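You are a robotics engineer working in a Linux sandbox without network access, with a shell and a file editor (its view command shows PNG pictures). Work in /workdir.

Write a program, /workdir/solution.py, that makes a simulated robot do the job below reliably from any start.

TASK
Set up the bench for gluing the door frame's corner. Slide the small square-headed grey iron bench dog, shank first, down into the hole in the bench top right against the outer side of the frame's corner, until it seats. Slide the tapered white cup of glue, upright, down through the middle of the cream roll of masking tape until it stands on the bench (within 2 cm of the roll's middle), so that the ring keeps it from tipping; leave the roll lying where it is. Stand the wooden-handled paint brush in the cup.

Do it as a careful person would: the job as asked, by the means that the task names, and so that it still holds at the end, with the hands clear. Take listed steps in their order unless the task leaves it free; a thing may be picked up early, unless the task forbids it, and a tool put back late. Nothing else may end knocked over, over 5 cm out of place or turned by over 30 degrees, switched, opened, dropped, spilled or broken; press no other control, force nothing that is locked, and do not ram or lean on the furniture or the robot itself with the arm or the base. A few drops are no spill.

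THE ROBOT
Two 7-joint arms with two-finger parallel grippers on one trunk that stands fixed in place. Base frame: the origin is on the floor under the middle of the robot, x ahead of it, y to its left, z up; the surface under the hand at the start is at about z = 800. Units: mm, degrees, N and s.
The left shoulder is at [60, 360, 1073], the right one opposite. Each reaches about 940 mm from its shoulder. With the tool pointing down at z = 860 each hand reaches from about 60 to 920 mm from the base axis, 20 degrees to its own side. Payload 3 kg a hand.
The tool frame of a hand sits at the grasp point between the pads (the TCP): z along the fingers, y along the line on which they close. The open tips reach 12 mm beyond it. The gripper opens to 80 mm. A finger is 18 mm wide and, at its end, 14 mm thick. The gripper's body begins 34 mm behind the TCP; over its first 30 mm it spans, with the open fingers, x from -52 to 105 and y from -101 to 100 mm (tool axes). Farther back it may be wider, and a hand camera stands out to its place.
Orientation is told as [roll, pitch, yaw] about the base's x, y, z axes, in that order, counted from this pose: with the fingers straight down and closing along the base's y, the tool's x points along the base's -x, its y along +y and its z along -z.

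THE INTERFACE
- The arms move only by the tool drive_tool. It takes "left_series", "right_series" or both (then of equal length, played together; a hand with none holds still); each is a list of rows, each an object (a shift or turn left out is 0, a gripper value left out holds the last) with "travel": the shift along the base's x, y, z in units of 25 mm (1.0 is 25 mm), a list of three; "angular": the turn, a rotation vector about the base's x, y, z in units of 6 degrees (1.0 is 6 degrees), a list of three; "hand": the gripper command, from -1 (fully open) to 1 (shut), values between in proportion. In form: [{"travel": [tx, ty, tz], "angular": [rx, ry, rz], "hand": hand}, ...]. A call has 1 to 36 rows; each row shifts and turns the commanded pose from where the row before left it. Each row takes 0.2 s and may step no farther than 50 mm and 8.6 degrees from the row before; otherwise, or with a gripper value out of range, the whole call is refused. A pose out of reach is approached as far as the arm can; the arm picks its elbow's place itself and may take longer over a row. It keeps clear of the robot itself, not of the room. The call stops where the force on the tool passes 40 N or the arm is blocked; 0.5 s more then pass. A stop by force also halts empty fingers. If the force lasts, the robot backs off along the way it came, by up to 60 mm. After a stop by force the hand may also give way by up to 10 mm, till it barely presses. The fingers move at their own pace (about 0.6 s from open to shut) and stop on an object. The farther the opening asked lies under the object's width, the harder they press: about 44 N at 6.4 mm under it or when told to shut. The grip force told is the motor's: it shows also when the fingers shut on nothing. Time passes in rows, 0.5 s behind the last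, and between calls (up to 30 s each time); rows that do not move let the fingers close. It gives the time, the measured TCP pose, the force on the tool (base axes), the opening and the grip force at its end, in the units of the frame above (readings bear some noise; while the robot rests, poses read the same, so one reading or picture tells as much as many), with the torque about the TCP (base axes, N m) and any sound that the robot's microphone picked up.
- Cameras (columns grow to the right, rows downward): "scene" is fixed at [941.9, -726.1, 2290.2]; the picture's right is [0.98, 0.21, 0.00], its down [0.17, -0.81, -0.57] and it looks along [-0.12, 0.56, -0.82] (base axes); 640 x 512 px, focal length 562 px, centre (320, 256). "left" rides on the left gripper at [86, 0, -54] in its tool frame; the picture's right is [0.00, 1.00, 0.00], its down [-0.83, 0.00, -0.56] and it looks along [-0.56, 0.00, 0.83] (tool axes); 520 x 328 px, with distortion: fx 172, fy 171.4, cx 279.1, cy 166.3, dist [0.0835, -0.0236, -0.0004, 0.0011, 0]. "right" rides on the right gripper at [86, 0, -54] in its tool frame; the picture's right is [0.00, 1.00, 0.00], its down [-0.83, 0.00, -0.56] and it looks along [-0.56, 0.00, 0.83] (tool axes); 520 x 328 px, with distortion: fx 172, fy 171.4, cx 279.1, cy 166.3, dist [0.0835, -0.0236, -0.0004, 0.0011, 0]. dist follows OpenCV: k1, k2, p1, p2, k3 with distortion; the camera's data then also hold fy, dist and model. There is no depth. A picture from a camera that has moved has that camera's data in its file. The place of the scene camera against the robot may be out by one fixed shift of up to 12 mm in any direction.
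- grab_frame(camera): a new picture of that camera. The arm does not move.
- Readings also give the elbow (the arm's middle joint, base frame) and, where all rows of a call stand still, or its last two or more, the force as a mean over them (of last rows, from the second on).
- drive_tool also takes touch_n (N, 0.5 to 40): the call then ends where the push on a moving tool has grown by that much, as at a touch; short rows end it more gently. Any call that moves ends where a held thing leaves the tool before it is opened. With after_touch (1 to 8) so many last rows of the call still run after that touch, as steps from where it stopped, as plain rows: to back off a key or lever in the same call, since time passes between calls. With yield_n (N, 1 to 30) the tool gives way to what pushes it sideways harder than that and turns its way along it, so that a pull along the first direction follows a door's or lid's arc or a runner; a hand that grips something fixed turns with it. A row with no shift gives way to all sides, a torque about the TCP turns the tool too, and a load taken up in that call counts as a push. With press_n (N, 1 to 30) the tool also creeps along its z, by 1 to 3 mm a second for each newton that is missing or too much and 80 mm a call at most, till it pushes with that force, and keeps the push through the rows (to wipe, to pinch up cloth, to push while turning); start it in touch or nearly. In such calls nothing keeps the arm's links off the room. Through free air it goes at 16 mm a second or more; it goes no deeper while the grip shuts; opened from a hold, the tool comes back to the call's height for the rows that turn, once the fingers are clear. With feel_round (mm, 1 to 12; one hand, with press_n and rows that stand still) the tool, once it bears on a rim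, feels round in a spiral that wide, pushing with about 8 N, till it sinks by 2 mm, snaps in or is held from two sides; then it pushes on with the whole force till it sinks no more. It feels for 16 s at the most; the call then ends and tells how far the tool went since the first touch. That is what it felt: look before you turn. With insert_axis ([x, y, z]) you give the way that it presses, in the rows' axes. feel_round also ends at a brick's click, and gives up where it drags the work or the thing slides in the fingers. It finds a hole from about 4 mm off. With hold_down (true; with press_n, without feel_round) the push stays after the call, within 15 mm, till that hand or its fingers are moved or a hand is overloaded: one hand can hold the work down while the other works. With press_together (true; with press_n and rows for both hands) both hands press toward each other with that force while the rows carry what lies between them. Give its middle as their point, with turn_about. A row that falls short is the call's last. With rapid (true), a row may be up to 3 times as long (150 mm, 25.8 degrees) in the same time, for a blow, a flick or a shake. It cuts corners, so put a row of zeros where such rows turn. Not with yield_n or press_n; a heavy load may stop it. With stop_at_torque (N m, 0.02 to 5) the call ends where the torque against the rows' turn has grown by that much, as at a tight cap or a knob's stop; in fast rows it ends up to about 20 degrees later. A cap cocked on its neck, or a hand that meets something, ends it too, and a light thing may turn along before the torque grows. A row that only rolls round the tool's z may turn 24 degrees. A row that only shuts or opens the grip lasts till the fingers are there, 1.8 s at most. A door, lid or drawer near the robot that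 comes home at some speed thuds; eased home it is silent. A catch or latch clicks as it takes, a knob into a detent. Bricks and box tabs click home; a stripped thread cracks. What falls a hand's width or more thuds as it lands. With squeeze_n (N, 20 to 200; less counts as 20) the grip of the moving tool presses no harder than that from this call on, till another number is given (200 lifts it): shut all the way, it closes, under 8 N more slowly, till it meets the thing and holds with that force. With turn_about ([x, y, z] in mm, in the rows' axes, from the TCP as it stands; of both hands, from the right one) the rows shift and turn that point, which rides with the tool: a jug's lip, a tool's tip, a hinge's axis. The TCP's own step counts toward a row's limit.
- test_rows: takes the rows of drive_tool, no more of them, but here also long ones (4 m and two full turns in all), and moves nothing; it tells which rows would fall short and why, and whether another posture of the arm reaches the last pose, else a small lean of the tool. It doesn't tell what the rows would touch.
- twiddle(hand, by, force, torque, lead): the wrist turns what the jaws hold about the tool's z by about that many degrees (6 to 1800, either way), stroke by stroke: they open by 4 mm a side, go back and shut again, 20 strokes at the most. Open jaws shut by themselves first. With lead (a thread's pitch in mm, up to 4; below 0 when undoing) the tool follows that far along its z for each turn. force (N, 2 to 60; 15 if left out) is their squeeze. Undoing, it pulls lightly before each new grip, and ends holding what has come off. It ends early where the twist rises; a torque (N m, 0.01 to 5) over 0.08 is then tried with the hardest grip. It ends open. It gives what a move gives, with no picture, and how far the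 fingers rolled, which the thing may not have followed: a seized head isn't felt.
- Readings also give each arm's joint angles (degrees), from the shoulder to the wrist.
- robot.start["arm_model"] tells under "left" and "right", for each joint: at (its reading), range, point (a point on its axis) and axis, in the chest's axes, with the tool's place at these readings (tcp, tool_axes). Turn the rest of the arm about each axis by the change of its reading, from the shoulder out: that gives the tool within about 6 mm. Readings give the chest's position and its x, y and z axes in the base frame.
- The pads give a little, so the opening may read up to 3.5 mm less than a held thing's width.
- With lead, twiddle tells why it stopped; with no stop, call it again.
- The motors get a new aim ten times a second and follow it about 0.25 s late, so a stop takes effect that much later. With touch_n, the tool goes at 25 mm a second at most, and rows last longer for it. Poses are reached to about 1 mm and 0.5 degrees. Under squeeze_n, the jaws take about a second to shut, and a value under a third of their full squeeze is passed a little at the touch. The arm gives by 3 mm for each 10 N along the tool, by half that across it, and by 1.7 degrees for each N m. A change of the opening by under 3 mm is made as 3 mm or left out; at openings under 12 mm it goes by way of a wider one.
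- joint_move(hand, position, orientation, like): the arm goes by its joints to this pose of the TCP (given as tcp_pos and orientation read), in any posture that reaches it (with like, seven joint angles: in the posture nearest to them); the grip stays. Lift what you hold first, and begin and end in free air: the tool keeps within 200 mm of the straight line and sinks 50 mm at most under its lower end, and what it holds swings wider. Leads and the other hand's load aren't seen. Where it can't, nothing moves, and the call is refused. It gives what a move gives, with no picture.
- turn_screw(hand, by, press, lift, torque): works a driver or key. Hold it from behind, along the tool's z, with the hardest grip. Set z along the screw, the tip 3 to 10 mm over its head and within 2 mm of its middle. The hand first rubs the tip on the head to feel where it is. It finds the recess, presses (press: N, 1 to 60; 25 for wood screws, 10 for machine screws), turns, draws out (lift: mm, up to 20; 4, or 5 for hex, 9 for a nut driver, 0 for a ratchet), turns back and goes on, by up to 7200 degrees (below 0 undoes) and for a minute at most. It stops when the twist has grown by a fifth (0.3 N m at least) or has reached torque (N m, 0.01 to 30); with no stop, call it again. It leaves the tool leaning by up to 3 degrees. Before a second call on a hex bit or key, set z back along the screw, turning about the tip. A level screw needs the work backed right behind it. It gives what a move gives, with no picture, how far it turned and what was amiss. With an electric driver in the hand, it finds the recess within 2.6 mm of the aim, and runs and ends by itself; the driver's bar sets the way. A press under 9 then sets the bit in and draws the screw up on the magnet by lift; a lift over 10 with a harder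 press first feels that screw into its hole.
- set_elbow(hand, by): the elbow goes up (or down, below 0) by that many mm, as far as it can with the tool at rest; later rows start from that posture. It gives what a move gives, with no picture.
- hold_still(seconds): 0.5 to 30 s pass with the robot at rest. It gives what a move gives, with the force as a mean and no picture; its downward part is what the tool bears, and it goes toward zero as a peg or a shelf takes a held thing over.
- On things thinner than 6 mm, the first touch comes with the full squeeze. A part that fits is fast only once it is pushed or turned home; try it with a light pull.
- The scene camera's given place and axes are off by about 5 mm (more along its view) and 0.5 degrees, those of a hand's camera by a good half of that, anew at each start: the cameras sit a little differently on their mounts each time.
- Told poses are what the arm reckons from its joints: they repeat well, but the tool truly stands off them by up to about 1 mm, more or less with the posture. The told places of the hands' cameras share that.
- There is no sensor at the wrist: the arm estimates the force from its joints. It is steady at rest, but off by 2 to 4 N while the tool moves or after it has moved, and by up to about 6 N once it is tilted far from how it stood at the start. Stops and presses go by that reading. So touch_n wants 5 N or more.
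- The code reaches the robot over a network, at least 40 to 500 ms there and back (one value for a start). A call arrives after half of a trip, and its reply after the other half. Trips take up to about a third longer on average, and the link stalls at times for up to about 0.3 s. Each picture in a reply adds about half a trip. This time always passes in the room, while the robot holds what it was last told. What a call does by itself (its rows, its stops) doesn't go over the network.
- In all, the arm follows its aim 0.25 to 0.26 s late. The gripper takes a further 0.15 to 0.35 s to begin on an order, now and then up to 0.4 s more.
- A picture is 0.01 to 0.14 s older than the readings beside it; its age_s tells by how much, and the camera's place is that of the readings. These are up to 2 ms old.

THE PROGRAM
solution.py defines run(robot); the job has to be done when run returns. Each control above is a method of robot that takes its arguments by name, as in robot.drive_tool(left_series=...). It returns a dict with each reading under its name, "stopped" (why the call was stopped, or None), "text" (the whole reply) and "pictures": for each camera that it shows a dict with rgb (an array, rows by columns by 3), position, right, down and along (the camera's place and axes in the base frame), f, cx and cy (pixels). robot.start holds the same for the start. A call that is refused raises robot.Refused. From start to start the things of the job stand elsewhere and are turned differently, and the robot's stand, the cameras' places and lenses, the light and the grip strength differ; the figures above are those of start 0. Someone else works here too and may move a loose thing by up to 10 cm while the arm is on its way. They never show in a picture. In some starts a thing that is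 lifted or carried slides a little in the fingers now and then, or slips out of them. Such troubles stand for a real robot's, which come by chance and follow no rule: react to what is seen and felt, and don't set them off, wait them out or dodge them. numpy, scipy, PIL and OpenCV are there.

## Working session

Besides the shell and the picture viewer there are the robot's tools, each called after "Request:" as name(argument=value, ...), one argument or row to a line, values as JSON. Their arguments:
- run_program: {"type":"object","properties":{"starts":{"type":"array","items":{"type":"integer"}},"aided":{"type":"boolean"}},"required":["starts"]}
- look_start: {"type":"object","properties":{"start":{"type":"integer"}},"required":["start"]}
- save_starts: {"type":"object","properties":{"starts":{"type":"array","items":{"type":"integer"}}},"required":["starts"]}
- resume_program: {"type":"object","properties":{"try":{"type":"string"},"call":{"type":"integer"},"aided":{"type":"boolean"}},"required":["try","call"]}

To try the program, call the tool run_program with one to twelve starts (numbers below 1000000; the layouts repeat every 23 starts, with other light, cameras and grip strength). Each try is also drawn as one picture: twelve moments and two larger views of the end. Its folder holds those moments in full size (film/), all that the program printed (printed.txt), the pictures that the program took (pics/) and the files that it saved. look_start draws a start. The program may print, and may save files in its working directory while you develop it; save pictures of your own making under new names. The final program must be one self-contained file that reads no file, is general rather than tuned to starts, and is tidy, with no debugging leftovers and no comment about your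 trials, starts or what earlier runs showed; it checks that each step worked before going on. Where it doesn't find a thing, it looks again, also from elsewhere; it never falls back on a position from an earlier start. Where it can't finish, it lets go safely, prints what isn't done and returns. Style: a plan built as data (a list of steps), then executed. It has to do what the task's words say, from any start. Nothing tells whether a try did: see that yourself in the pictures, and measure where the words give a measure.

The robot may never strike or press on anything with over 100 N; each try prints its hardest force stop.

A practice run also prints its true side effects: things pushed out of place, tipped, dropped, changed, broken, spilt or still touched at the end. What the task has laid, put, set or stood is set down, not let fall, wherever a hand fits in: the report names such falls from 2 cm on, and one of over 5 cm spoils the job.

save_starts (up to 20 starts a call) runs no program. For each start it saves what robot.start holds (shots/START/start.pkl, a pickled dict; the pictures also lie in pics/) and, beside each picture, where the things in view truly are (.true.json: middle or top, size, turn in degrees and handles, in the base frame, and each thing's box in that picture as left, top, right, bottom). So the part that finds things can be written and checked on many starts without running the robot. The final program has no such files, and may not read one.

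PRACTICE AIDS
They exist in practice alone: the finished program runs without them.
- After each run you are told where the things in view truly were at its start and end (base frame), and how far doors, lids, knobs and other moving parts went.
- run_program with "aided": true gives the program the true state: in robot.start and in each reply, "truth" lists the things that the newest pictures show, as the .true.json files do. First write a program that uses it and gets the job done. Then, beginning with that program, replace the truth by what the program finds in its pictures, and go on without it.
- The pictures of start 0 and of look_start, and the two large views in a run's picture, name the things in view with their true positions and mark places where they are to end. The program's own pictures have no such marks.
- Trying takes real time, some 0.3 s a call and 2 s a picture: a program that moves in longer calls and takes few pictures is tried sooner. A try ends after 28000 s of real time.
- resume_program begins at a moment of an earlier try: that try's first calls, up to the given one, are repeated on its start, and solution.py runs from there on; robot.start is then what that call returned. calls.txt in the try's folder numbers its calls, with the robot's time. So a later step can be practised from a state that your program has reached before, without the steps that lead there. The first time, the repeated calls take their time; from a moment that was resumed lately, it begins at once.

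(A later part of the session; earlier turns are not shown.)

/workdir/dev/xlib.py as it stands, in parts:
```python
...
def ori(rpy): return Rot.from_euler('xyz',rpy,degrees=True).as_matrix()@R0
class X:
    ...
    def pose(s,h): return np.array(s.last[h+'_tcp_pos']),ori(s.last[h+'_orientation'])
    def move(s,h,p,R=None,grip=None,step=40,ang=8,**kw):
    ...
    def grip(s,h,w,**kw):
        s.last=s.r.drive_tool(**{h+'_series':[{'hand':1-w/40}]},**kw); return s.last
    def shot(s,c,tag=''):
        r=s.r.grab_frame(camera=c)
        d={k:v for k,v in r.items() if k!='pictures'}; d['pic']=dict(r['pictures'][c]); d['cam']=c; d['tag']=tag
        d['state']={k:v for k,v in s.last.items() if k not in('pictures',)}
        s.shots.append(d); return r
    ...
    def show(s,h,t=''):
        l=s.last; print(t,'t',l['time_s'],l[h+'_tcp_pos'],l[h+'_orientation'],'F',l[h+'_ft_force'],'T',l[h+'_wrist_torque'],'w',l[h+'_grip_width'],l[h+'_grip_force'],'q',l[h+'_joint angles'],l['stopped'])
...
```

View /workdir/dev/a.png

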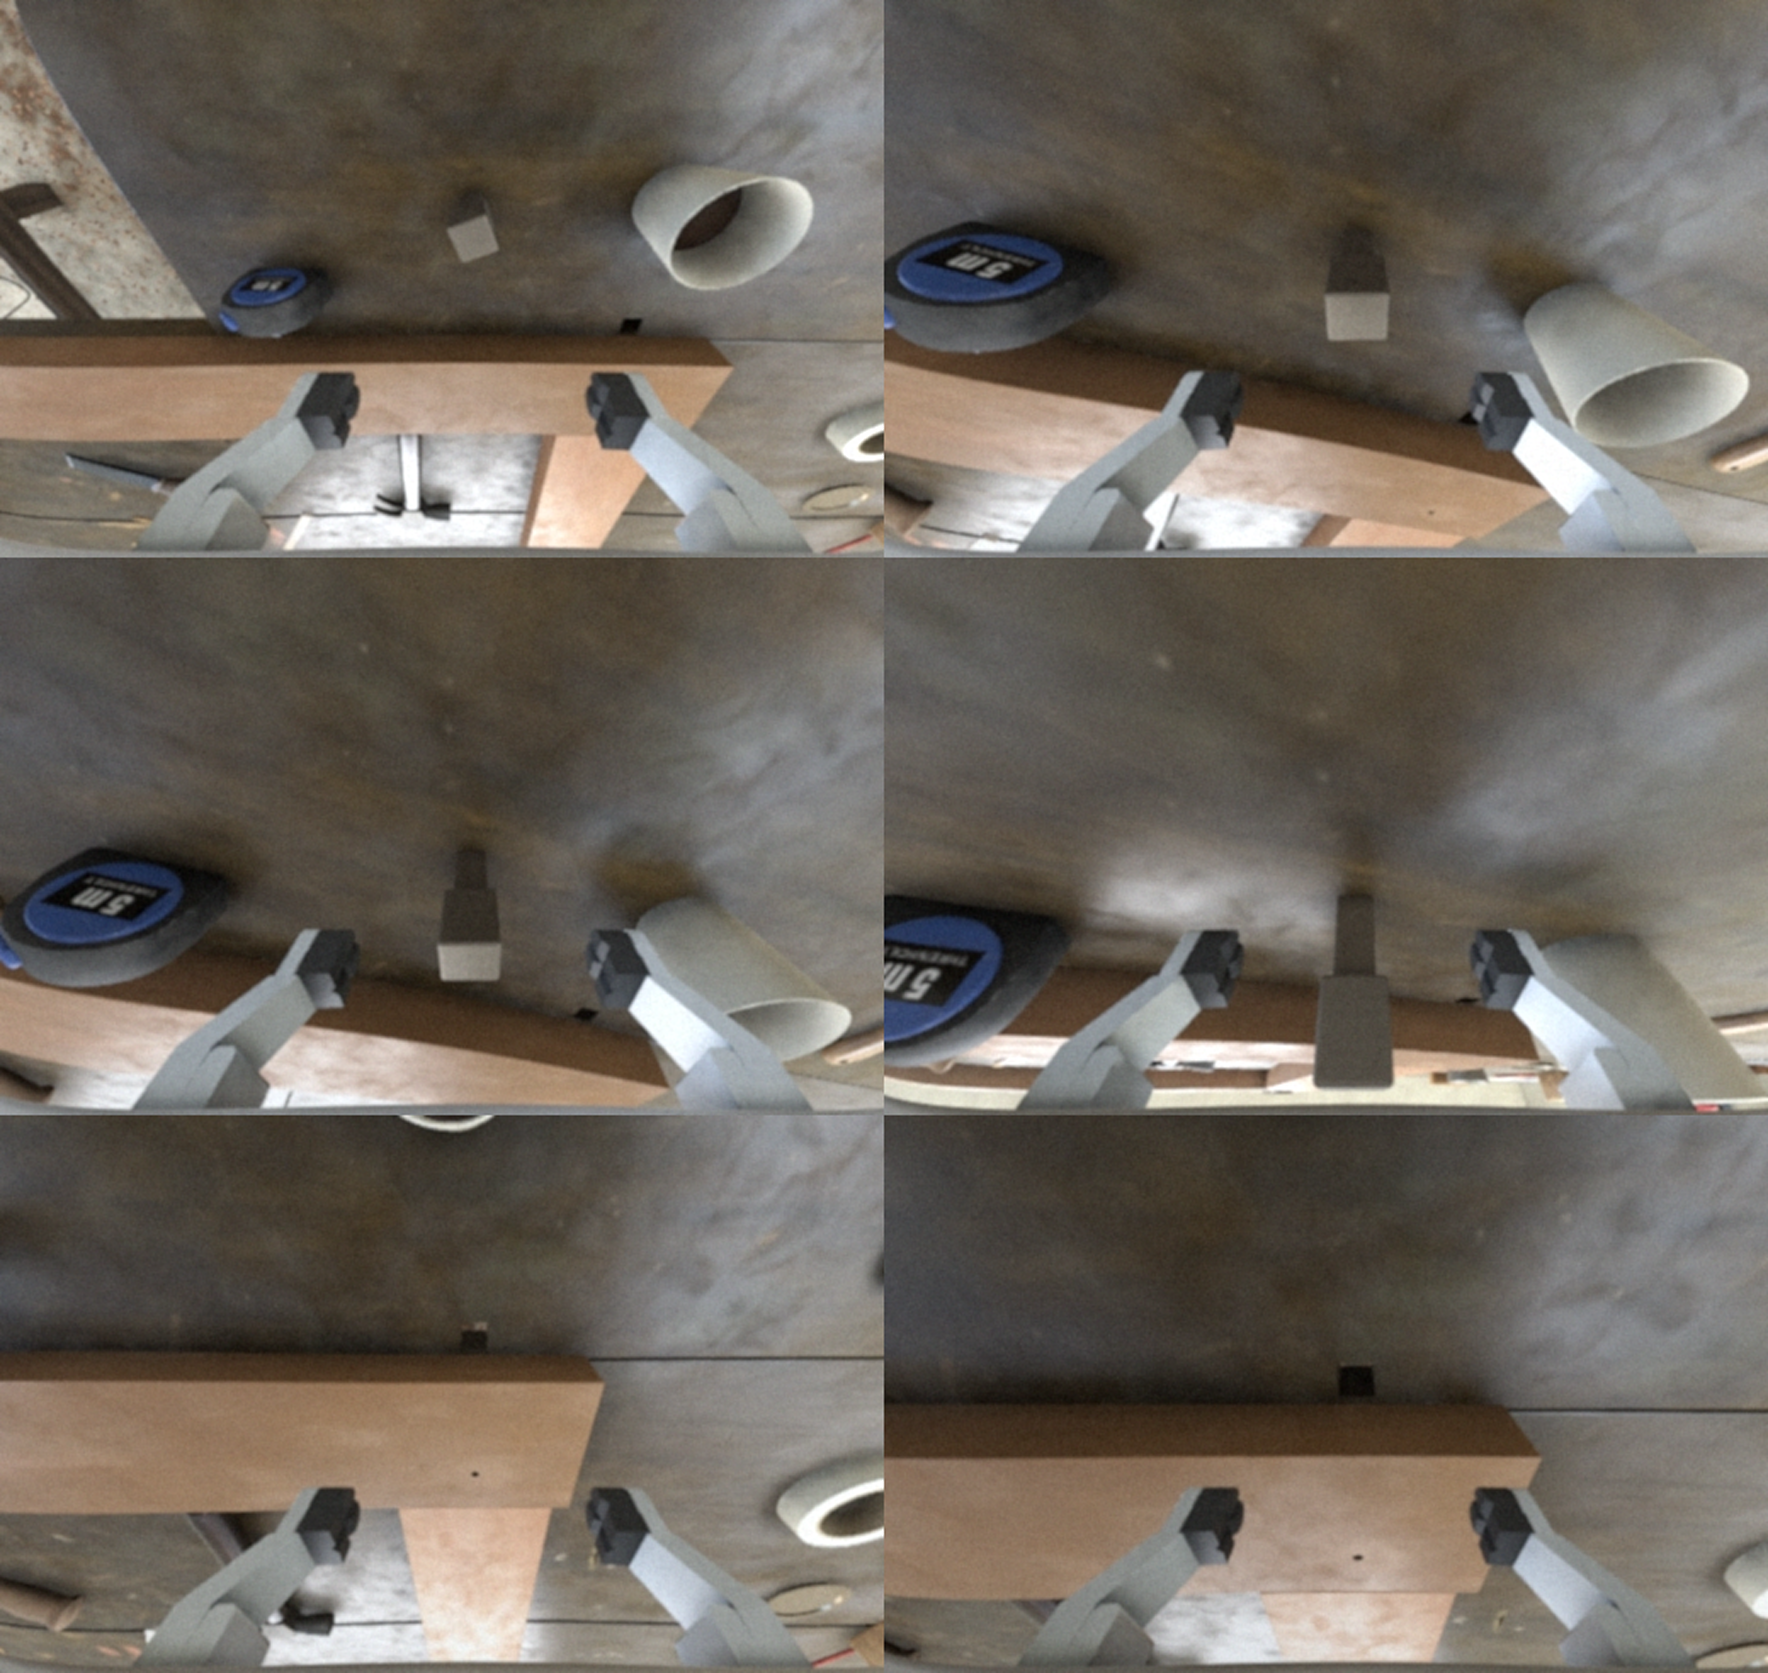

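View /workdir/dev/b.png

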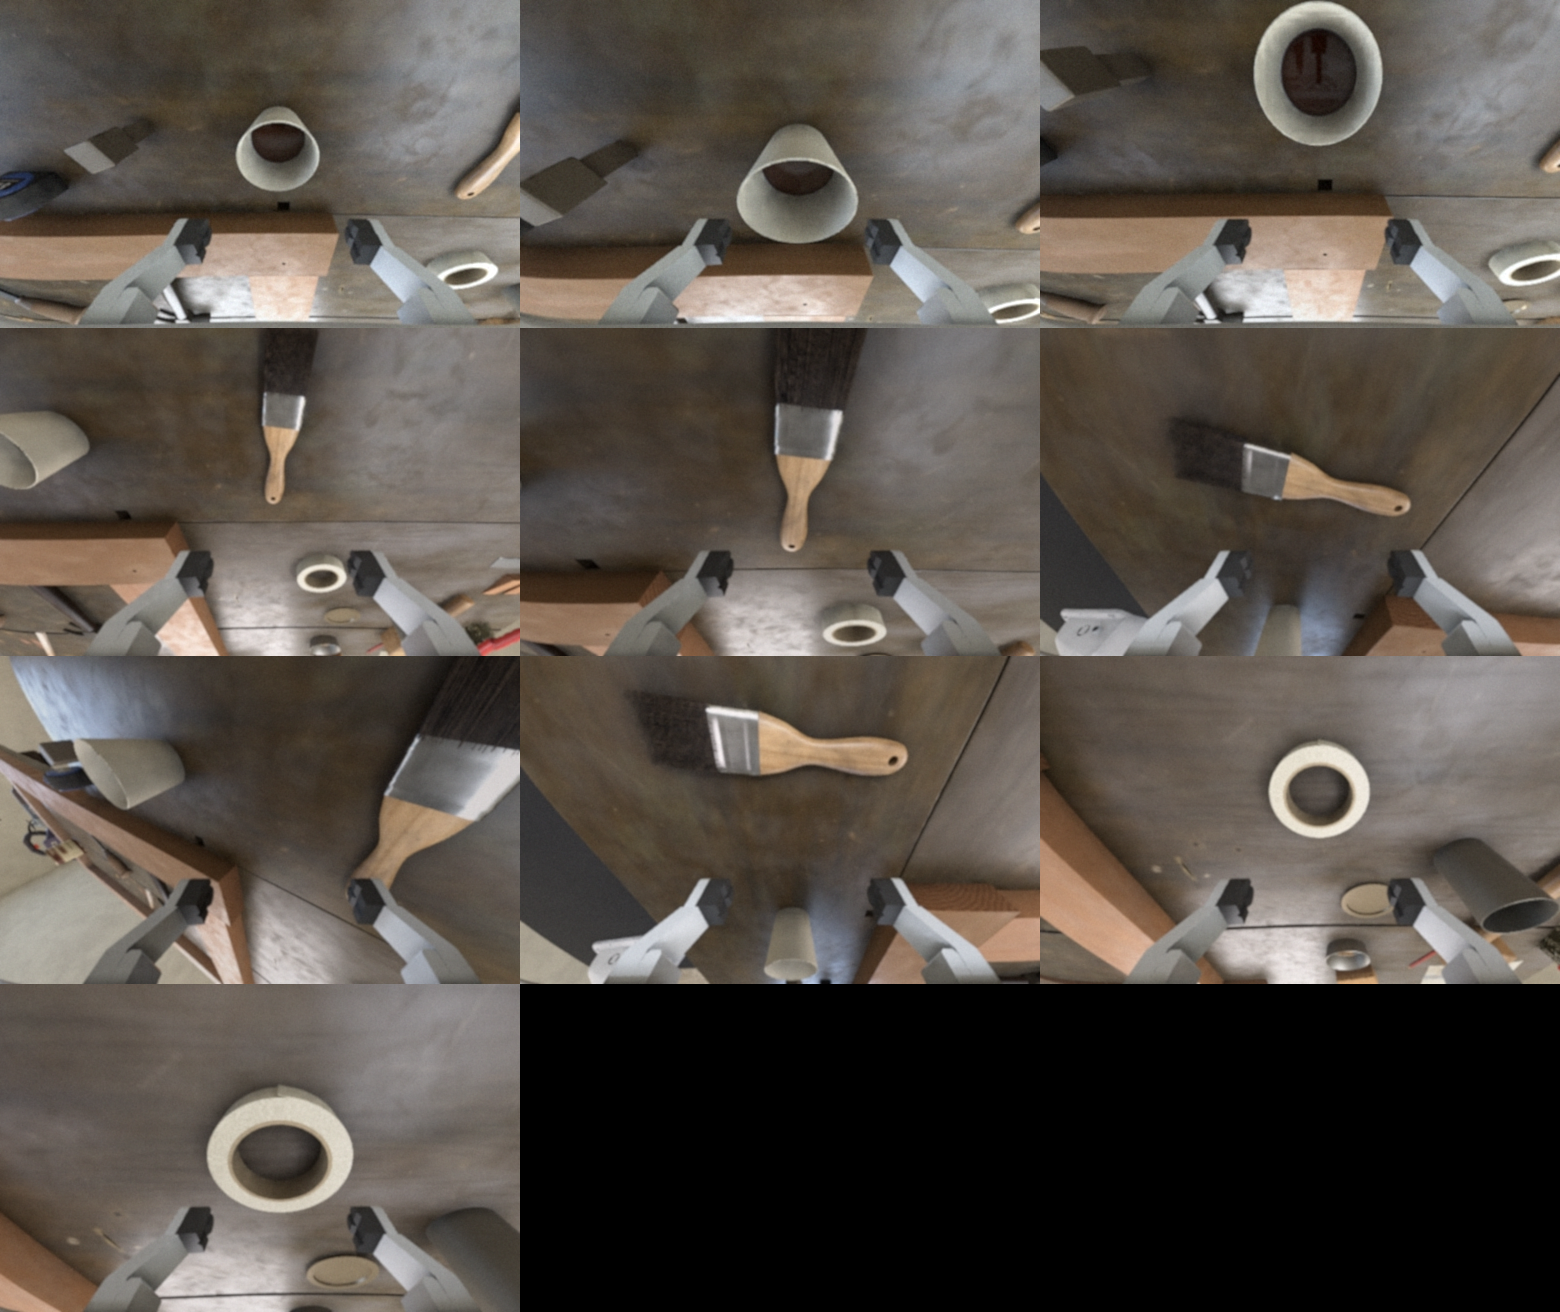

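View /workdir/runs/003_start0/film.png

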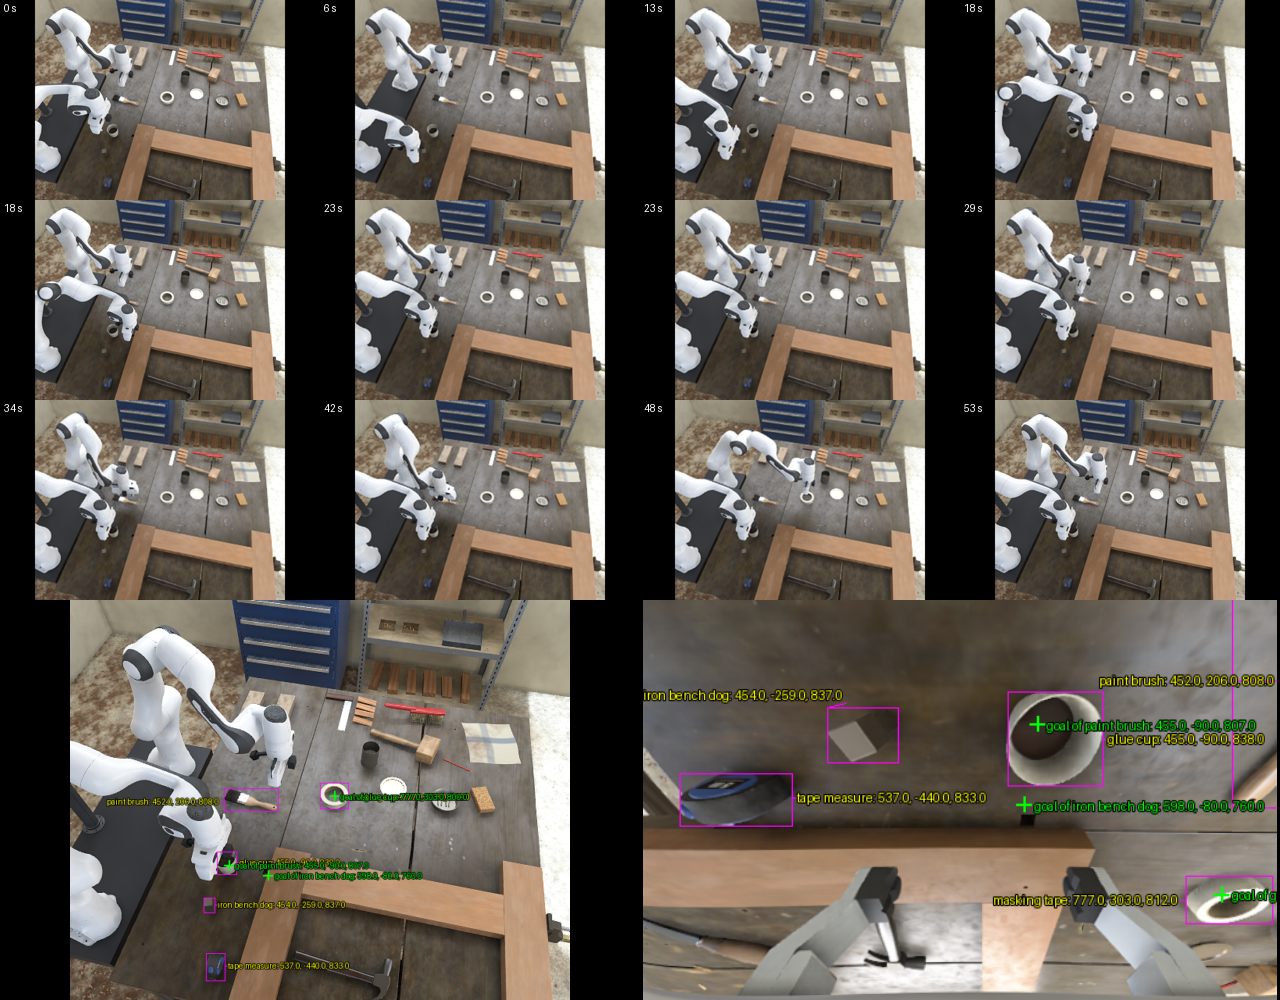

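```bash
cd /workdir; cat > dev/cams.py <<'E'
import pickle,numpy as np
from xlib import ori
np.set_printoptions(precision=2,suppress=True,linewidth=200)
for s in range(23):
    st=pickle.load(open(f'../shots/{s}/start.pkl','rb'))
    out=[]
    for h in('left','right'):
        p=st['pictures'][h]; R=ori(st[h+'_orientation'])
        out.append(f"{R.T@(p['position']-st[h+'_tcp_pos'])} {R.T@p['along']} f{p['f']} {p['cx']},{p['cy']} k{p['dist'][:2]} {p['rgb'].shape[:2]}")
    print(s,*out, st['arm_model']['left']['point'][0])
E
cd dev; python3 cams.py
```

```text
0 [ 85.8  -0.4 -54.3] [-0.56 -0.    0.83] f172.0 279.1,166.3 k[ 0.08 -0.02] (328, 520) [ 86.2   0.2 -54. ] [-0.56  0.    0.83] f172.0 279.1,166.3 k[ 0.08 -0.02] (328, 520) [60.0, 360.0, 0.0]
1 [ 87.6    0.24 -53.8 ] [-0.56 -0.    0.83] f172.0 279.1,166.3 k[ 0.08 -0.02] (328, 520) [ 85.7   0.4 -54. ] [-0.56  0.    0.83] f172.0 279.1,166.3 k[ 0.08 -0.02] (328, 520) [60.0, 360.0, 0.0]
2 [ 86.6   0.8 -54.3] [-0.56 -0.    0.83] f172.0 279.1,166.3 k[ 0.08 -0.02] (328, 520) [ 86.2  -0.5 -54.1] [-0.56 -0.    0.83] f172.0 279.1,166.3 k[ 0.08 -0.02] (328, 520) [60.0, 360.0, 0.0]
3 [ 86.2    0.81 -54.2 ] [-0.56 -0.    0.83] f172.0 279.1,166.3 k[ 0.08 -0.02] (328, 520) [ 86.1  -0.4 -54.4] [-0.56 -0.    0.83] f172.0 279.1,166.3 k[ 0.08 -0.02] (328, 520) [60.0, 360.0, 0.0]
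4 [ 86.    0.6 -54.4] [-0.56 -0.    0.83] f172.0 279.1,166.3 k[ 0.08 -0.02] (328, 520) [ 86.    -0.46 -54.05] [-0.56 -0.    0.83] f172.0 279.1,166.3 k[ 0.08 -0.02] (328, 520) [60.0, 360.0, 0.0]
5 [ 85.9   -0.05 -54.6 ] [-0.56 -0.    0.83] f172.0 279.1,166.3 k[ 0.08 -0.02] (328, 520) [ 86.8  -0.3 -54.4] [-0.56 -0.    0.83] f172.0 279.1,166.3 k[ 0.08 -0.02] (328, 520) [60.0, 360.0, 0.0]
6 [ 85.7   0.8 -54.2] [-0.56 -0.    0.83] f172.0 279.1,166.3 k[ 0.08 -0.02] (328, 520) [ 86.5   -0.55 -54.3 ] [-0.56  0.    0.83] f172.0 279.1,166.3 k[ 0.08 -0.02] (328, 520) [60.0, 360.0, 0.0]
7 [ 86.1   0.4 -54.5] [-0.56  0.    0.83] f172.0 279.1,166.3 k[ 0.08 -0.02] (328, 520) [ 86.49  -0.25 -53.85] [-0.56  0.    0.83] f172.0 279.1,166.3 k[ 0.08 -0.02] (328, 520) [60.0, 360.0, 0.0]
8 [ 86.61   0.6  -54.35] [-0.56 -0.    0.83] f172.0 279.1,166.3 k[ 0.08 -0.02] (328, 520) [ 86.11  -0.1  -54.25] [-0.56 -0.    0.83] f172.0 279.1,166.3 k[ 0.08 -0.02] (328, 520) [60.0, 360.0, 0.0]
9 [ 85.71  -0.55 -54.45] [-0.56  0.    0.83] f172.0 279.1,166.3 k[ 0.08 -0.02] (328, 520) [ 86.2   0.  -54. ] [-0.56  0.    0.83] f172.0 279.1,166.3 k[ 0.08 -0.02] (328, 520) [60.0, 360.0, 0.0]
10 [ 86.6   0.1 -54.3] [-0.56 -0.    0.83] f172.0 279.1,166.3 k[ 0.08 -0.02] (328, 520) [ 86.    -0.24 -54.3 ] [-0.56 -0.    0.83] f172.0 279.1,166.3 k[ 0.08 -0.02] (328, 520) [60.0, 360.0, 0.0]
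11 [ 85.4   -0.05 -54.6 ] [-0.56 -0.    0.83] f172.0 279.1,166.3 k[ 0.08 -0.02] (328, 520) [ 86.6   -0.15 -54.  ] [-0.56 -0.    0.83] f172.0 279.1,166.3 k[ 0.08 -0.02] (328, 520) [60.0, 360.0, 0.0]
12 [ 86.6    0.14 -54.3 ] [-0.56 -0.    0.83] f172.0 279.1,166.3 k[ 0.08 -0.02] (328, 520) [ 85.8   -0.15 -53.9 ] [-0.56 -0.    0.83] f172.0 279.1,166.3 k[ 0.08 -0.02] (328, 520) [60.0, 360.0, 0.0]
13 [ 86.9    0.29 -54.4 ] [-0.56 -0.    0.83] f172.0 279.1,166.3 k[ 0.08 -0.02] (328, 520) [ 85.81   0.05 -54.15] [-0.56 -0.    0.83] f172.0 279.1,166.3 k[ 0.08 -0.02] (328, 520) [60.0, 360.0, 0.0]
14 [ 85.81  -0.55 -54.55] [-0.56 -0.    0.83] f172.0 279.1,166.3 k[ 0.08 -0.02] (328, 520) [ 86.7   0.1 -54.1] [-0.56 -0.    0.83] f172.0 279.1,166.3 k[ 0.08 -0.02] (328, 520) [60.0, 360.0, 0.0]
15 [ 85.7   -0.55 -54.2 ] [-0.56 -0.    0.83] f172.0 279.1,166.3 k[ 0.08 -0.02] (328, 520) [ 86.7    0.24 -54.1 ] [-0.56 -0.    0.83] f172.0 279.1,166.3 k[ 0.08 -0.02] (328, 520) [60.0, 360.0, 0.0]
16 [ 86.29  -0.75 -54.55] [-0.56  0.    0.83] f172.0 279.1,166.3 k[ 0.08 -0.02] (328, 520) [ 86.4   0.7 -54. ] [-0.56 -0.    0.83] f172.0 279.1,166.3 k[ 0.08 -0.02] (328, 520) [60.0, 360.0, 0.0]
17 [ 86.9   0.5 -54.1] [-0.56 -0.    0.83] f172.0 279.1,166.3 k[ 0.08 -0.02] (328, 520) [ 85.8  -0.2 -53.9] [-0.56 -0.    0.83] f172.0 279.1,166.3 k[ 0.08 -0.02] (328, 520) [60.0, 360.0, 0.0]
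18 [ 86.59   0.11 -54.05] [-0.56  0.    0.83] f172.0 279.1,166.3 k[ 0.08 -0.02] (328, 520) [ 85.8   0.2 -54.2] [-0.56 -0.    0.83] f172.0 279.1,166.3 k[ 0.08 -0.02] (328, 520) [60.0, 360.0, 0.0]
19 [ 86.    0.3 -54.4] [-0.56 -0.    0.83] f172.0 279.1,166.3 k[ 0.08 -0.02] (328, 520) [ 86.3  -0.3 -54.2] [-0.56 -0.    0.83] f172.0 279.1,166.3 k[ 0.08 -0.02] (328, 520) [60.0, 360.0, 0.0]
20 [ 85.89   0.41 -53.85] [-0.56 -0.    0.83] f172.0 279.1,166.3 k[ 0.08 -0.02] (328, 520) [ 86.51   0.   -54.15] [-0.56 -0.    0.83] f172.0 279.1,166.3 k[ 0.08 -0.02] (328, 520) [60.0, 360.0, 0.0]
21 [ 86.8  -0.1 -54.4] [-0.56 -0.    0.83] f172.0 279.1,166.3 k[ 0.08 -0.02] (328, 520) [ 85.9   0.2 -54. ] [-0.56 -0.    0.83] f172.0 279.1,166.3 k[ 0.08 -0.02] (328, 520) [60.0, 360.0, 0.0]
22 [ 85.9   0.5 -54.4] [-0.56 -0.    0.83] f172.0 279.1,166.3 k[ 0.08 -0.02] (328, 520) [ 86.29  -0.04 -54.15] [-0.56 -0.    0.83] f172.0 279.1,166.3 k[ 0.08 -0.02] (328, 520) [60.0, 360.0, 0.0]
```

```bash
cd /workdir/dev; cat > geo.py <<'E'
import numpy as np, cv2
from scipy.spatial.transform import Rotation as Rot
class Cam:
    def __init__(s,p,err=np.zeros(6)):
        s.rgb=p['rgb']; A=np.array([p['right'],p['down'],p['along']],float)
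        u,_,vt=np.linalg.svd(A); A=u@vt
        s.pos=np.array(p['position'],float)+A.T@err[:3]; s.A=Rot.from_rotvec(err[3:],degrees=True).as_matrix()@A
        s.f=np.array([p['f'],p.get('fy',p['f'])]); s.c=np.array([p['cx'],p['cy']]); s.k=np.array(p.get('dist',np.zeros(5)),float)
    def proj(s,P):
        q=(np.asarray(P,float)-s.pos)@s.A.T; z=np.maximum(q[...,2],1e-3); x,y=q[...,0]/z,q[...,1]/z
        r2=x*x+y*y; k1,k2,p1,p2,k3=s.k; bad=r2>3.9; r2=np.minimum(r2,4); g=1+r2*(k1+r2*(k2+r2*k3))
        uv=np.stack([x*g+2*p1*x*y+p2*(r2+2*x*x),y*g+p1*(r2+2*y*y)+2*p2*x*y],-1)*s.f+s.c
        uv[bad]=-1000
        return uv
    def ray(s,uv):
        K=np.array([[s.f[0],0,s.c[0]],[0,s.f[1],s.c[1]],[0,0,1]])
        n=cv2.undistortPointsIter(np.array(uv,float).reshape(-1,1,2),K,s.k,None,None,(3,50,1e-6)).reshape(-1,2)
        return np.c_[n,np.ones(len(n))]@s.A
    def onz(s,uv,z):
        d=s.ray(uv); return s.pos+d*((z-s.pos[2])/d[:,2])[:,None]
    def plane(s,o,ex,ey,nx,ny):
        g=np.array(o)+np.arange(nx)[None,:,None]*np.array(ex)+np.arange(ny)[:,None,None]*np.array(ey)
        uv=s.proj(g).astype(np.float32); return cv2.remap(s.rgb,uv[...,0],uv[...,1],cv2.INTER_CUBIC)
def mont(ims,n):
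    ims=list(ims); H=max(i.shape[0] for i in ims); W=max(i.shape[1] for i in ims)
    ims=[np.pad(i,((0,H-i.shape[0]),(0,W-i.shape[1]),(0,0))) for i in ims]
    while len(ims)%n: ims.append(ims[0]*0)
    return np.vstack([np.hstack(ims[i:i+n]) for i in range(0,len(ims),n)])
def save(n,rgb): cv2.imwrite(n,np.ascontiguousarray(rgb[...,::-1]))
def grid(im,step):
    im=im.copy()
    for a in range(0,max(im.shape),step):
        for b in range(0,max(im.shape),step): cv2.circle(im,(a,b),1,(0,255,0),-1)
    return im
E
cat > t1.py <<'E'
import pickle,numpy as np
from xlib import ori
from geo import *
np.set_printoptions(precision=2,suppress=True,linewidth=200)
S=pickle.load(open('../runs/003_start0/shots.pkl','rb'))
for s in S:
    h=s['cam']
    if h=='scene': continue
    st=s['state'];p=s['pic']; R=ori(st[h+'_orientation'])
    print(h,R.T@(p['position']-st[h+'_tcp_pos']),R.T@p['along']*57.3,R.T@p['right']*57.3,p['age_s'])
E
python3 t1.py
cat > ../solution.py <<E
$(cat xlib.py)
def run(robot):
    x=X(robot)
    x.move('right',[560,-60,1000],ori([0,0,0])); x.show('right')
    x.move('left',[560,330,1000],ori([0,0,-90]))
    R=Rot.from_rotvec([-50,0,0],degrees=True).as_matrix()@ori([0,0,-90])
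    x.move('left',[560,190,1060],R); x.show('left'); x.shot('left','side')
    x.move('right',[560,-60,1000],ori([0,0,90])); x.show('right'); x.shot('left','side')
    x.move('right',[560,-60,1000],ori([0,0,-90])); x.show('right'); x.shot('left','side')
    x.grip('right',0); x.shot('left','side'); x.shot('right')
    x.save()
E
```

```text
right [ 86.5    0.49 -54.3 ] [-32.23  -0.06  47.38] [-0.02 57.3   0.06] 0.021
right [ 86.45   0.13 -54.4 ] [-32.29  -0.08  47.33] [-0.23 57.3  -0.05] 0.017
right [ 86.25   0.14 -54.5 ] [-32.13   0.02  47.44] [-0.06 57.3  -0.06] 0.024
right [ 86.32  -0.09 -54.01] [-32.12  -0.11  47.44] [-0.2 57.3  0. ] 0.017
right [ 85.99   0.3  -53.8 ] [-32.3    0.15  47.33] [ 0.01 57.3  -0.18] 0.024
right [ 86.6    0.29 -54.2 ] [-32.17  -0.01  47.42] [ 0.02 57.3   0.03] 0.036
right [ 87.6    0.75 -54.8 ] [-32.08   0.11  47.48] [ 0.11 57.3  -0.06] 0.042
right [ 86.68   0.1  -54.15] [-32.29   0.06  47.33] [ 0.   57.3  -0.08] 0.019
right [ 86.6    0.16 -53.4 ] [-32.36   0.04  47.29] [-0.08 57.3  -0.11] 0.039
left [ 85.6  -0.5 -54.7] [-32.24  -0.04  47.37] [-0.06 57.3   0.01] 0.017
left [ 85.6   -0.6  -54.45] [-32.3   -0.01  47.33] [-0.06 57.3  -0.03] 0.014
left [ 85.7    0.25 -53.9 ] [-32.2    0.11  47.39] [ 0.17 57.3  -0.03] 0.034
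left [ 85.35   0.21 -54.33] [-32.13  -0.07  47.45] [-0.22 57.3  -0.06] 0.031
left [ 85.41   0.89 -54.25] [-32.19   0.08  47.41] [ 0.18 57.3   0.03] 0.017
left [ 85.39   0.1  -53.4 ] [-32.21  -0.27  47.39] [-0.53 57.3  -0.03] 0.036
left [ 85.79  -0.25 -53.7 ] [-32.2    0.02  47.4 ] [-0.02 57.3  -0.03] 0.04
```

Request:
run_program(
  starts=[0],
  aided=true,
)

```text
start 0: the program ran to its end; ended at 21 s after 11 calls; force stops 0; side effects: none; picture: runs/004_start0/film.png
truly, at the start (base frame, mm): iron bench dog middle [454.0, -259.0, 837.0], turned 21.0 degrees; dog hole top [598.0, -80.0, 760.0], turned -90.0 degrees; glue cup middle [455.0, -90.0, 838.0], turned 171.0 degrees; bench end top [1080.0, 550.0, 800.0], turned -90.0 degrees; paint brush middle [452.0, 206.0, 808.0], turned 173.0 degrees; masking tape middle [777.0, 303.0, 812.0], turned -90.0 degrees; tape measure middle [537.0, -440.0, 833.0], turned -90.0 degrees
truly, at the end (base frame, mm): iron bench dog middle [454.0, -259.0, 837.0], turned 21.0 degrees; dog hole top [598.0, -80.0, 760.0], turned -90.0 degrees; glue cup middle [455.0, -90.0, 838.0], turned 171.0 degrees; bench end top [1080.0, 550.0, 800.0], turned -90.0 degrees; paint brush middle [452.0, 206.0, 808.0], turned 173.0 degrees; masking tape middle [777.0, 303.0, 812.0], turned -90.0 degrees; tape measure middle [537.0, -440.0, 833.0], turned -90.0 degrees
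 t 1.9 [560.0, -59.2, 999.7] [-0.1, 0.1, 0.0] F [-2.1, -0.3, 2.0] T [0.0, -0.1, -0.04] w 80.0 0.0 q [17.3, 10.8, 14.3, 116.0, -3.3, 53.7, 33.3] None
 t 7.6 [559.6, 189.9, 1061.6] [0.2, -49.7, -90.2] F [0.1, -0.3, -1.8] T [-0.52, 0.03, -0.05] w 80.0 0.0 q [14.8, -2.8, -9.4, 130.0, 57.7, 63.1, -117.5] None
 t 11.4 [560.0, -59.6, 999.8] [0.0, 0.1, 90.2] F [-2.1, -0.9, 1.3] T [0.12, -0.14, 0.03] w 80.0 0.1 q [10.1, 11.1, 21.8, 116.1, -5.2, 53.8, -55.6] None
 t 17.6 [560.4, -60.0, 1000.2] [0.3, 0.0, -90.2] F [-1.0, -0.9, 1.3] T [0.07, -0.09, 0.05] w 80.0 0.1 q [-39.7, 42.4, 82.1, 113.3, -46.5, 67.8, -208.6] None
```

```bash
cd /workdir/dev; cat > t2.py <<'E'
import pickle,numpy as np
from xlib import ori
from geo import *
S=pickle.load(open('../runs/004_start0/shots.pkl','rb'))
ims=[]
for s in S[:4]:
    c=Cam(s['pic']); st=s['state']; p=np.array(st['right_tcp_pos'])
    im=c.plane(p+[150,0,260],[-.6,0,0],[0,0,-.6],500,500)
    for k in range(0,500,1):
        pass
    for a in range(-150,151,50):
        for b in range(0,251,50): cv2.drawMarker(im,(int((150-a)/.6),int((260-b)/.6)),(255,0,0),0,8)
    ims.append(im)
save('a.png',mont(ims,4))
E
python3 t2.py
```

```text
(no output)
```

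View /workdir/dev/a.png

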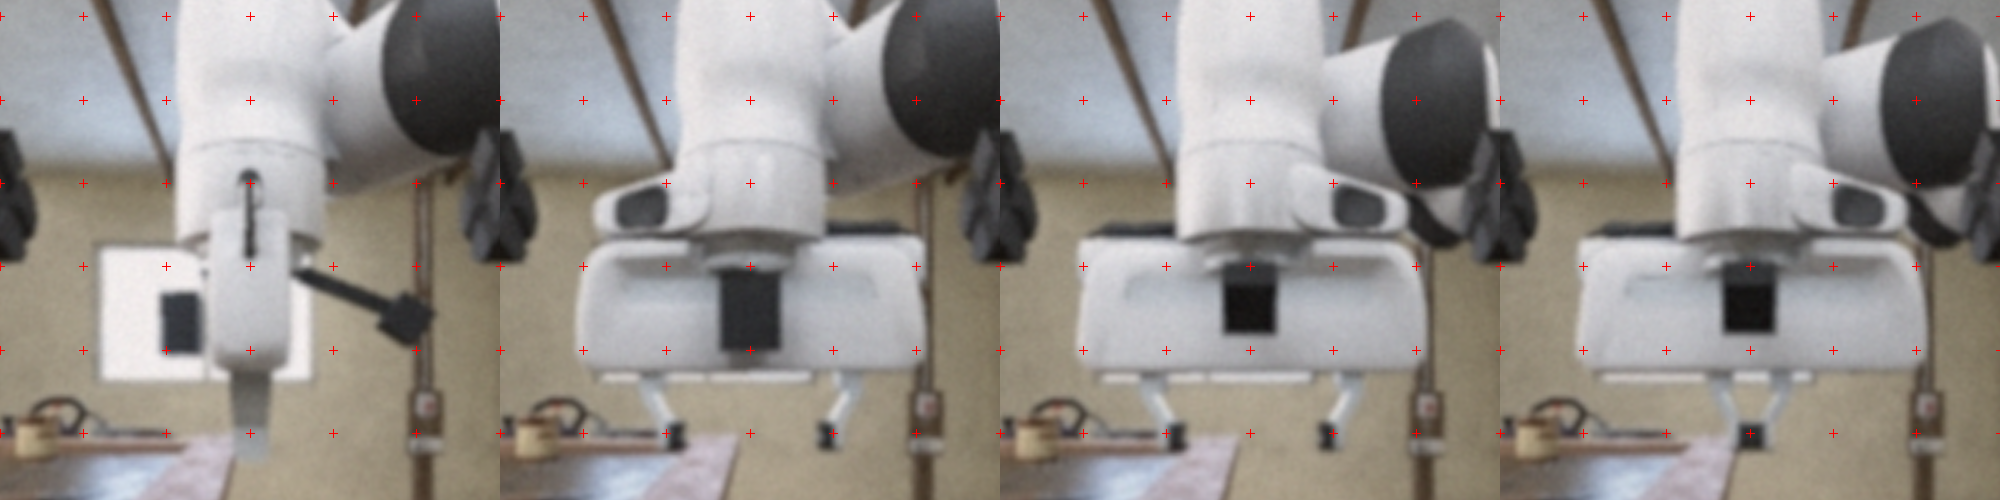

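```bash
cd /workdir/dev; cat > ../solution.py <<E
$(cat xlib.py)
def rot(v): return Rot.from_rotvec(v,degrees=True).as_matrix()
def T(x,n):
    r=x.r.grab_frame(camera='scene')
    for o in r['truth']:
        if n in o['name']: print('   truth',o)
def run(robot):
    x=X(robot); h='right'
    lean=ori([0,12,0])
    x.move(h,[454,-259,930],rot([0,0,21])@lean,grip=52); x.show(h); x.shot(h,'dog pre')
    x.move(h,[454,-259,866],rot([0,0,21])@lean,step=15); x.show(h); x.shot(h,'dog at')
    x.grip(h,0); x.show(h,'gripped'); x.shot(h,'dog gripped')
    x.move(h,[454,-259,960],step=20); x.show(h,'lifted'); x.shot(h,'dog lifted')
    x.move(h,[598,-200,960],lean,step=25); x.move(h,[598,-80,930],lean,step=25); x.show(h,'over'); x.shot(h,'dog over'); T(x,'dog')
    for yaw in (60,-60):
        x.move(h,[598,-80,930],rot([0,0,yaw])@lean); x.show(h); x.shot(h,'dog over')
    x.move(h,[597,-80,880],lean,step=20); x.show(h); x.shot(h,'dog near')
    for dx,dy in ((0,0),(-1,0),(-2,0),(0,1),(0,2),(0,3),(0,-1),(0,-2),(0,-3)):
        x.move(h,[598+dx,-80+dy,872],lean); x.move(h,[598+dx,-80+dy,872],lean); x.show(h,'start')
        x.move(h,[598+dx,-80+dy,856],lean,step=2,touch_n=6); x.show(h,f'try {dx} {dy}')
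        x.move(h,[598+dx,-80+dy,872],lean,step=5)
    x.move(h,[595,-77,869],lean)
    x.last=robot.drive_tool(right_series=[{}]*5,press_n=10,feel_round=6,insert_axis=[0,0,-1]); print(x.last['text'][-400:]); x.show(h,'felt'); T(x,'dog'); x.shot(h,'felt')
    x.last=robot.drive_tool(right_series=[{}]*15,press_n=10,insert_axis=[0,0,-1]); x.show(h,'pressed'); T(x,'dog'); x.shot(h,'pressed')
    x.grip(h,50); p,R=x.pose(h); x.move(h,p+[0,0,100],step=20); T(x,'dog'); x.shot(h,'seated')
    x.move(h,[500,-300,1050],ori([0,0,0]))
    h='left'
    R=rot([-8,0,0])@ori([0,0,0])
    x.move(h,[455,-90+36,960],R,grip=36); x.show(h); x.shot(h,'cup pre')
    x.move(h,[455,-90+35.5,861],R,step=15); x.show(h); x.shot(h,'cup at')
    x.grip(h,0); x.show(h,'gripped'); T(x,'cup'); x.shot(h,'cup gripped')
    x.move(h,[455,-90+35.5,920],R,step=10); x.show(h,'lifted'); T(x,'cup'); x.shot(h,'cup lifted')
    x.move(h,[777,303+35.5,920],R,step=15); x.show(h,'over'); T(x,'cup'); x.shot(h,'cup over')
    x.move(h,[777,303+35.5,855],R,step=4,touch_n=6); x.show(h,'down'); T(x,'cup'); x.shot(h,'cup down')
    x.grip(h,24); x.move(h,[777,303+35.5,940],R,step=15); T(x,'cup'); T(x,'tape'); x.shot(h,'cup left')
    x.save()
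E
```

```text
(no output)
```

Request:
run_program(
  starts=[0],
  aided=true,
)

```text
start 0: the program ran to its end; ended at 135 s after 87 calls; force stops 0; side effects: none; picture: runs/005_start0/film.png
truly, at the start (base frame, mm): iron bench dog middle [454.0, -259.0, 837.0], turned 21.0 degrees; dog hole top [598.0, -80.0, 760.0], turned -90.0 degrees; glue cup middle [455.0, -90.0, 838.0], turned 171.0 degrees; bench end top [1080.0, 550.0, 800.0], turned -90.0 degrees; paint brush middle [452.0, 206.0, 808.0], turned 173.0 degrees; masking tape middle [777.0, 303.0, 812.0], turned -90.0 degrees; tape measure middle [537.0, -440.0, 833.0], turned -90.0 degrees
truly, at the end (base frame, mm): iron bench dog middle [597.0, -80.0, 797.0], turned 0.0 degrees; dog hole top [598.0, -80.0, 760.0], turned -90.0 degrees; glue cup middle [777.0, 303.0, 838.0], turned 170.0 degrees; bench end top [1080.0, 550.0, 800.0], turned -90.0 degrees; paint brush middle [452.0, 206.0, 808.0], turned 173.0 degrees; masking tape middle [777.0, 303.0, 812.0], turned -90.0 degrees; brush water pot middle [890.0, 520.0, 847.0], turned -90.0 degrees; tape measure middle [537.0, -440.0, 833.0], turned -90.0 degrees; tin lid middle [1010.0, 400.0, 803.0], turned -90.0 degrees; wooden wedge middle [825.0, 751.0, 809.0], turned -2.0 degrees; wooden mallet middle [1020.0, 650.0, 830.0], turned -15.0 degrees
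centre': [597.0, -80.0, 797.0], 'size': [28.0, 28.0, 75.0], 'yaw': 0.0, 'tilt': 0, 'foot_top_z': [760.0, 835.0]}
   truth {'name': 'dog hole', 'top': [598.0, -80.0, 760.0], 'size': [22.0, 22.0], 'yaw': -90.0}
 t 106.2 [455.2, -54.6, 960.1] [-7.7, -0.1, 0.2] F [-1.1, 0.9, -0.9] T [-0.18, -0.03, -0.09] w 35.5 0.0 q [24.1, 10.5, 21.6, 125.2, 2.2, 39.5, 43.7] None
 t 109.0 [454.7, -54.2, 860.1] [-8.2, -0.1, -0.3] F [0.3, 0.7, -1.6] T [-0.17, 0.12, 0.0] w 35.5 0.0 q [26.2, 22.2, 18.9, 127.0, -2.5, 26.2, 45.3] None
gripped t 111.0 [454.6, -54.3, 860.5] [-8.2, -0.1, -0.4] F [0.4, 0.6, -1.5] T [-0.19, 0.12, -0.01] w 4.6 43.5 q [26.3, 22.1, 18.9, 127.0, -2.5, 26.2, 45.3] None
   truth {'name': 'glue cup', 'centre': [454.0, -89.0, 838.0], 'size': [78.0, 76.0, 75.0], 'yaw': 170.0, 'tilt': 1, 'foot_top_z': [800.0, 877.0]}
lifted t 114.1 [455.4, -53.9, 919.8] [-8.2, 0.3, 0.0] F [0.6, 0.0, -2.0] T [-0.03, 0.06, -0.17] w 4.6 44.4 q [24.4, 14.9, 21.0, 126.5, 1.3, 34.0, 43.6] None
   truth {'name': 'glue cup', 'centre': [455.0, -89.0, 894.0], 'size': [78.0, 76.0, 75.0], 'yaw': 171.0, 'tilt': 1, 'foot_top_z': [856.0, 933.0]}
over t 122.8 [778.6, 337.3, 919.6] [-8.0, -0.1, 0.3] F [-0.1, -0.2, -1.7] T [-0.03, -0.03, -0.1] w 4.6 43.6 q [-5.5, 39.4, 7.3, 83.9, 4.1, 56.8, -1.8] None
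   truth {'name': 'glue cup', 'centre': [779.0, 302.0, 894.0], 'size': [78.0, 76.0, 75.0], 'yaw': 171.0, 'tilt': 1, 'foot_top_z': [855.0, 932.0]}
STOP stopped in row 17 (left hand): the force on the tool changed by as much as was asked; the commanded pose now lies on the row's line, as far along as the tool got
down t 128.4 [777.3, 338.9, 864.0] [-7.9, 0.0, -0.2] F [0.4, -0.7, -0.9] T [0.03, 0.06, -0.04] w 4.6 43.8 q [-5.4, 43.9, 7.0, 84.9, 3.9, 51.5, -2.9] stopped in row 17 (left hand): the force on the tool changed by as much as was asked; the commanded pose now lies on the row's line, as far along as the tool got
   truth {'name': 'glue cup', 'centre': [777.0, 304.0, 838.0], 'size': [78.0, 76.0, 75.0], 'yaw': 170.0, 'tilt': 1, 'foot_top_z': [800.0, 876.0]}
   truth {'name': 'glue cup', 'centre': [777.0, 303.0, 838.0], 'size': [78.0, 76.0, 75.0], 'yaw': 170.0, 'tilt': 0, 'foot_top_z': [800.0, 875.0]}
   truth {'name': 'masking tape', 'centre': [777.0, 303.0, 812.0], 'size': [112.0, 112.0, 25.0], 'yaw': -90.0, 'tilt': 0, 'foot_top_z': [800.0, 825.0]}
   truth {'name': 'tape measure', 'centre': [537.0, -440.0, 833.0], 'size': [72.0, 32.0, 67.0], 'yaw': -90.0, 'tilt': 1, 'foot_top_z': [800.0, 867.0]}
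```

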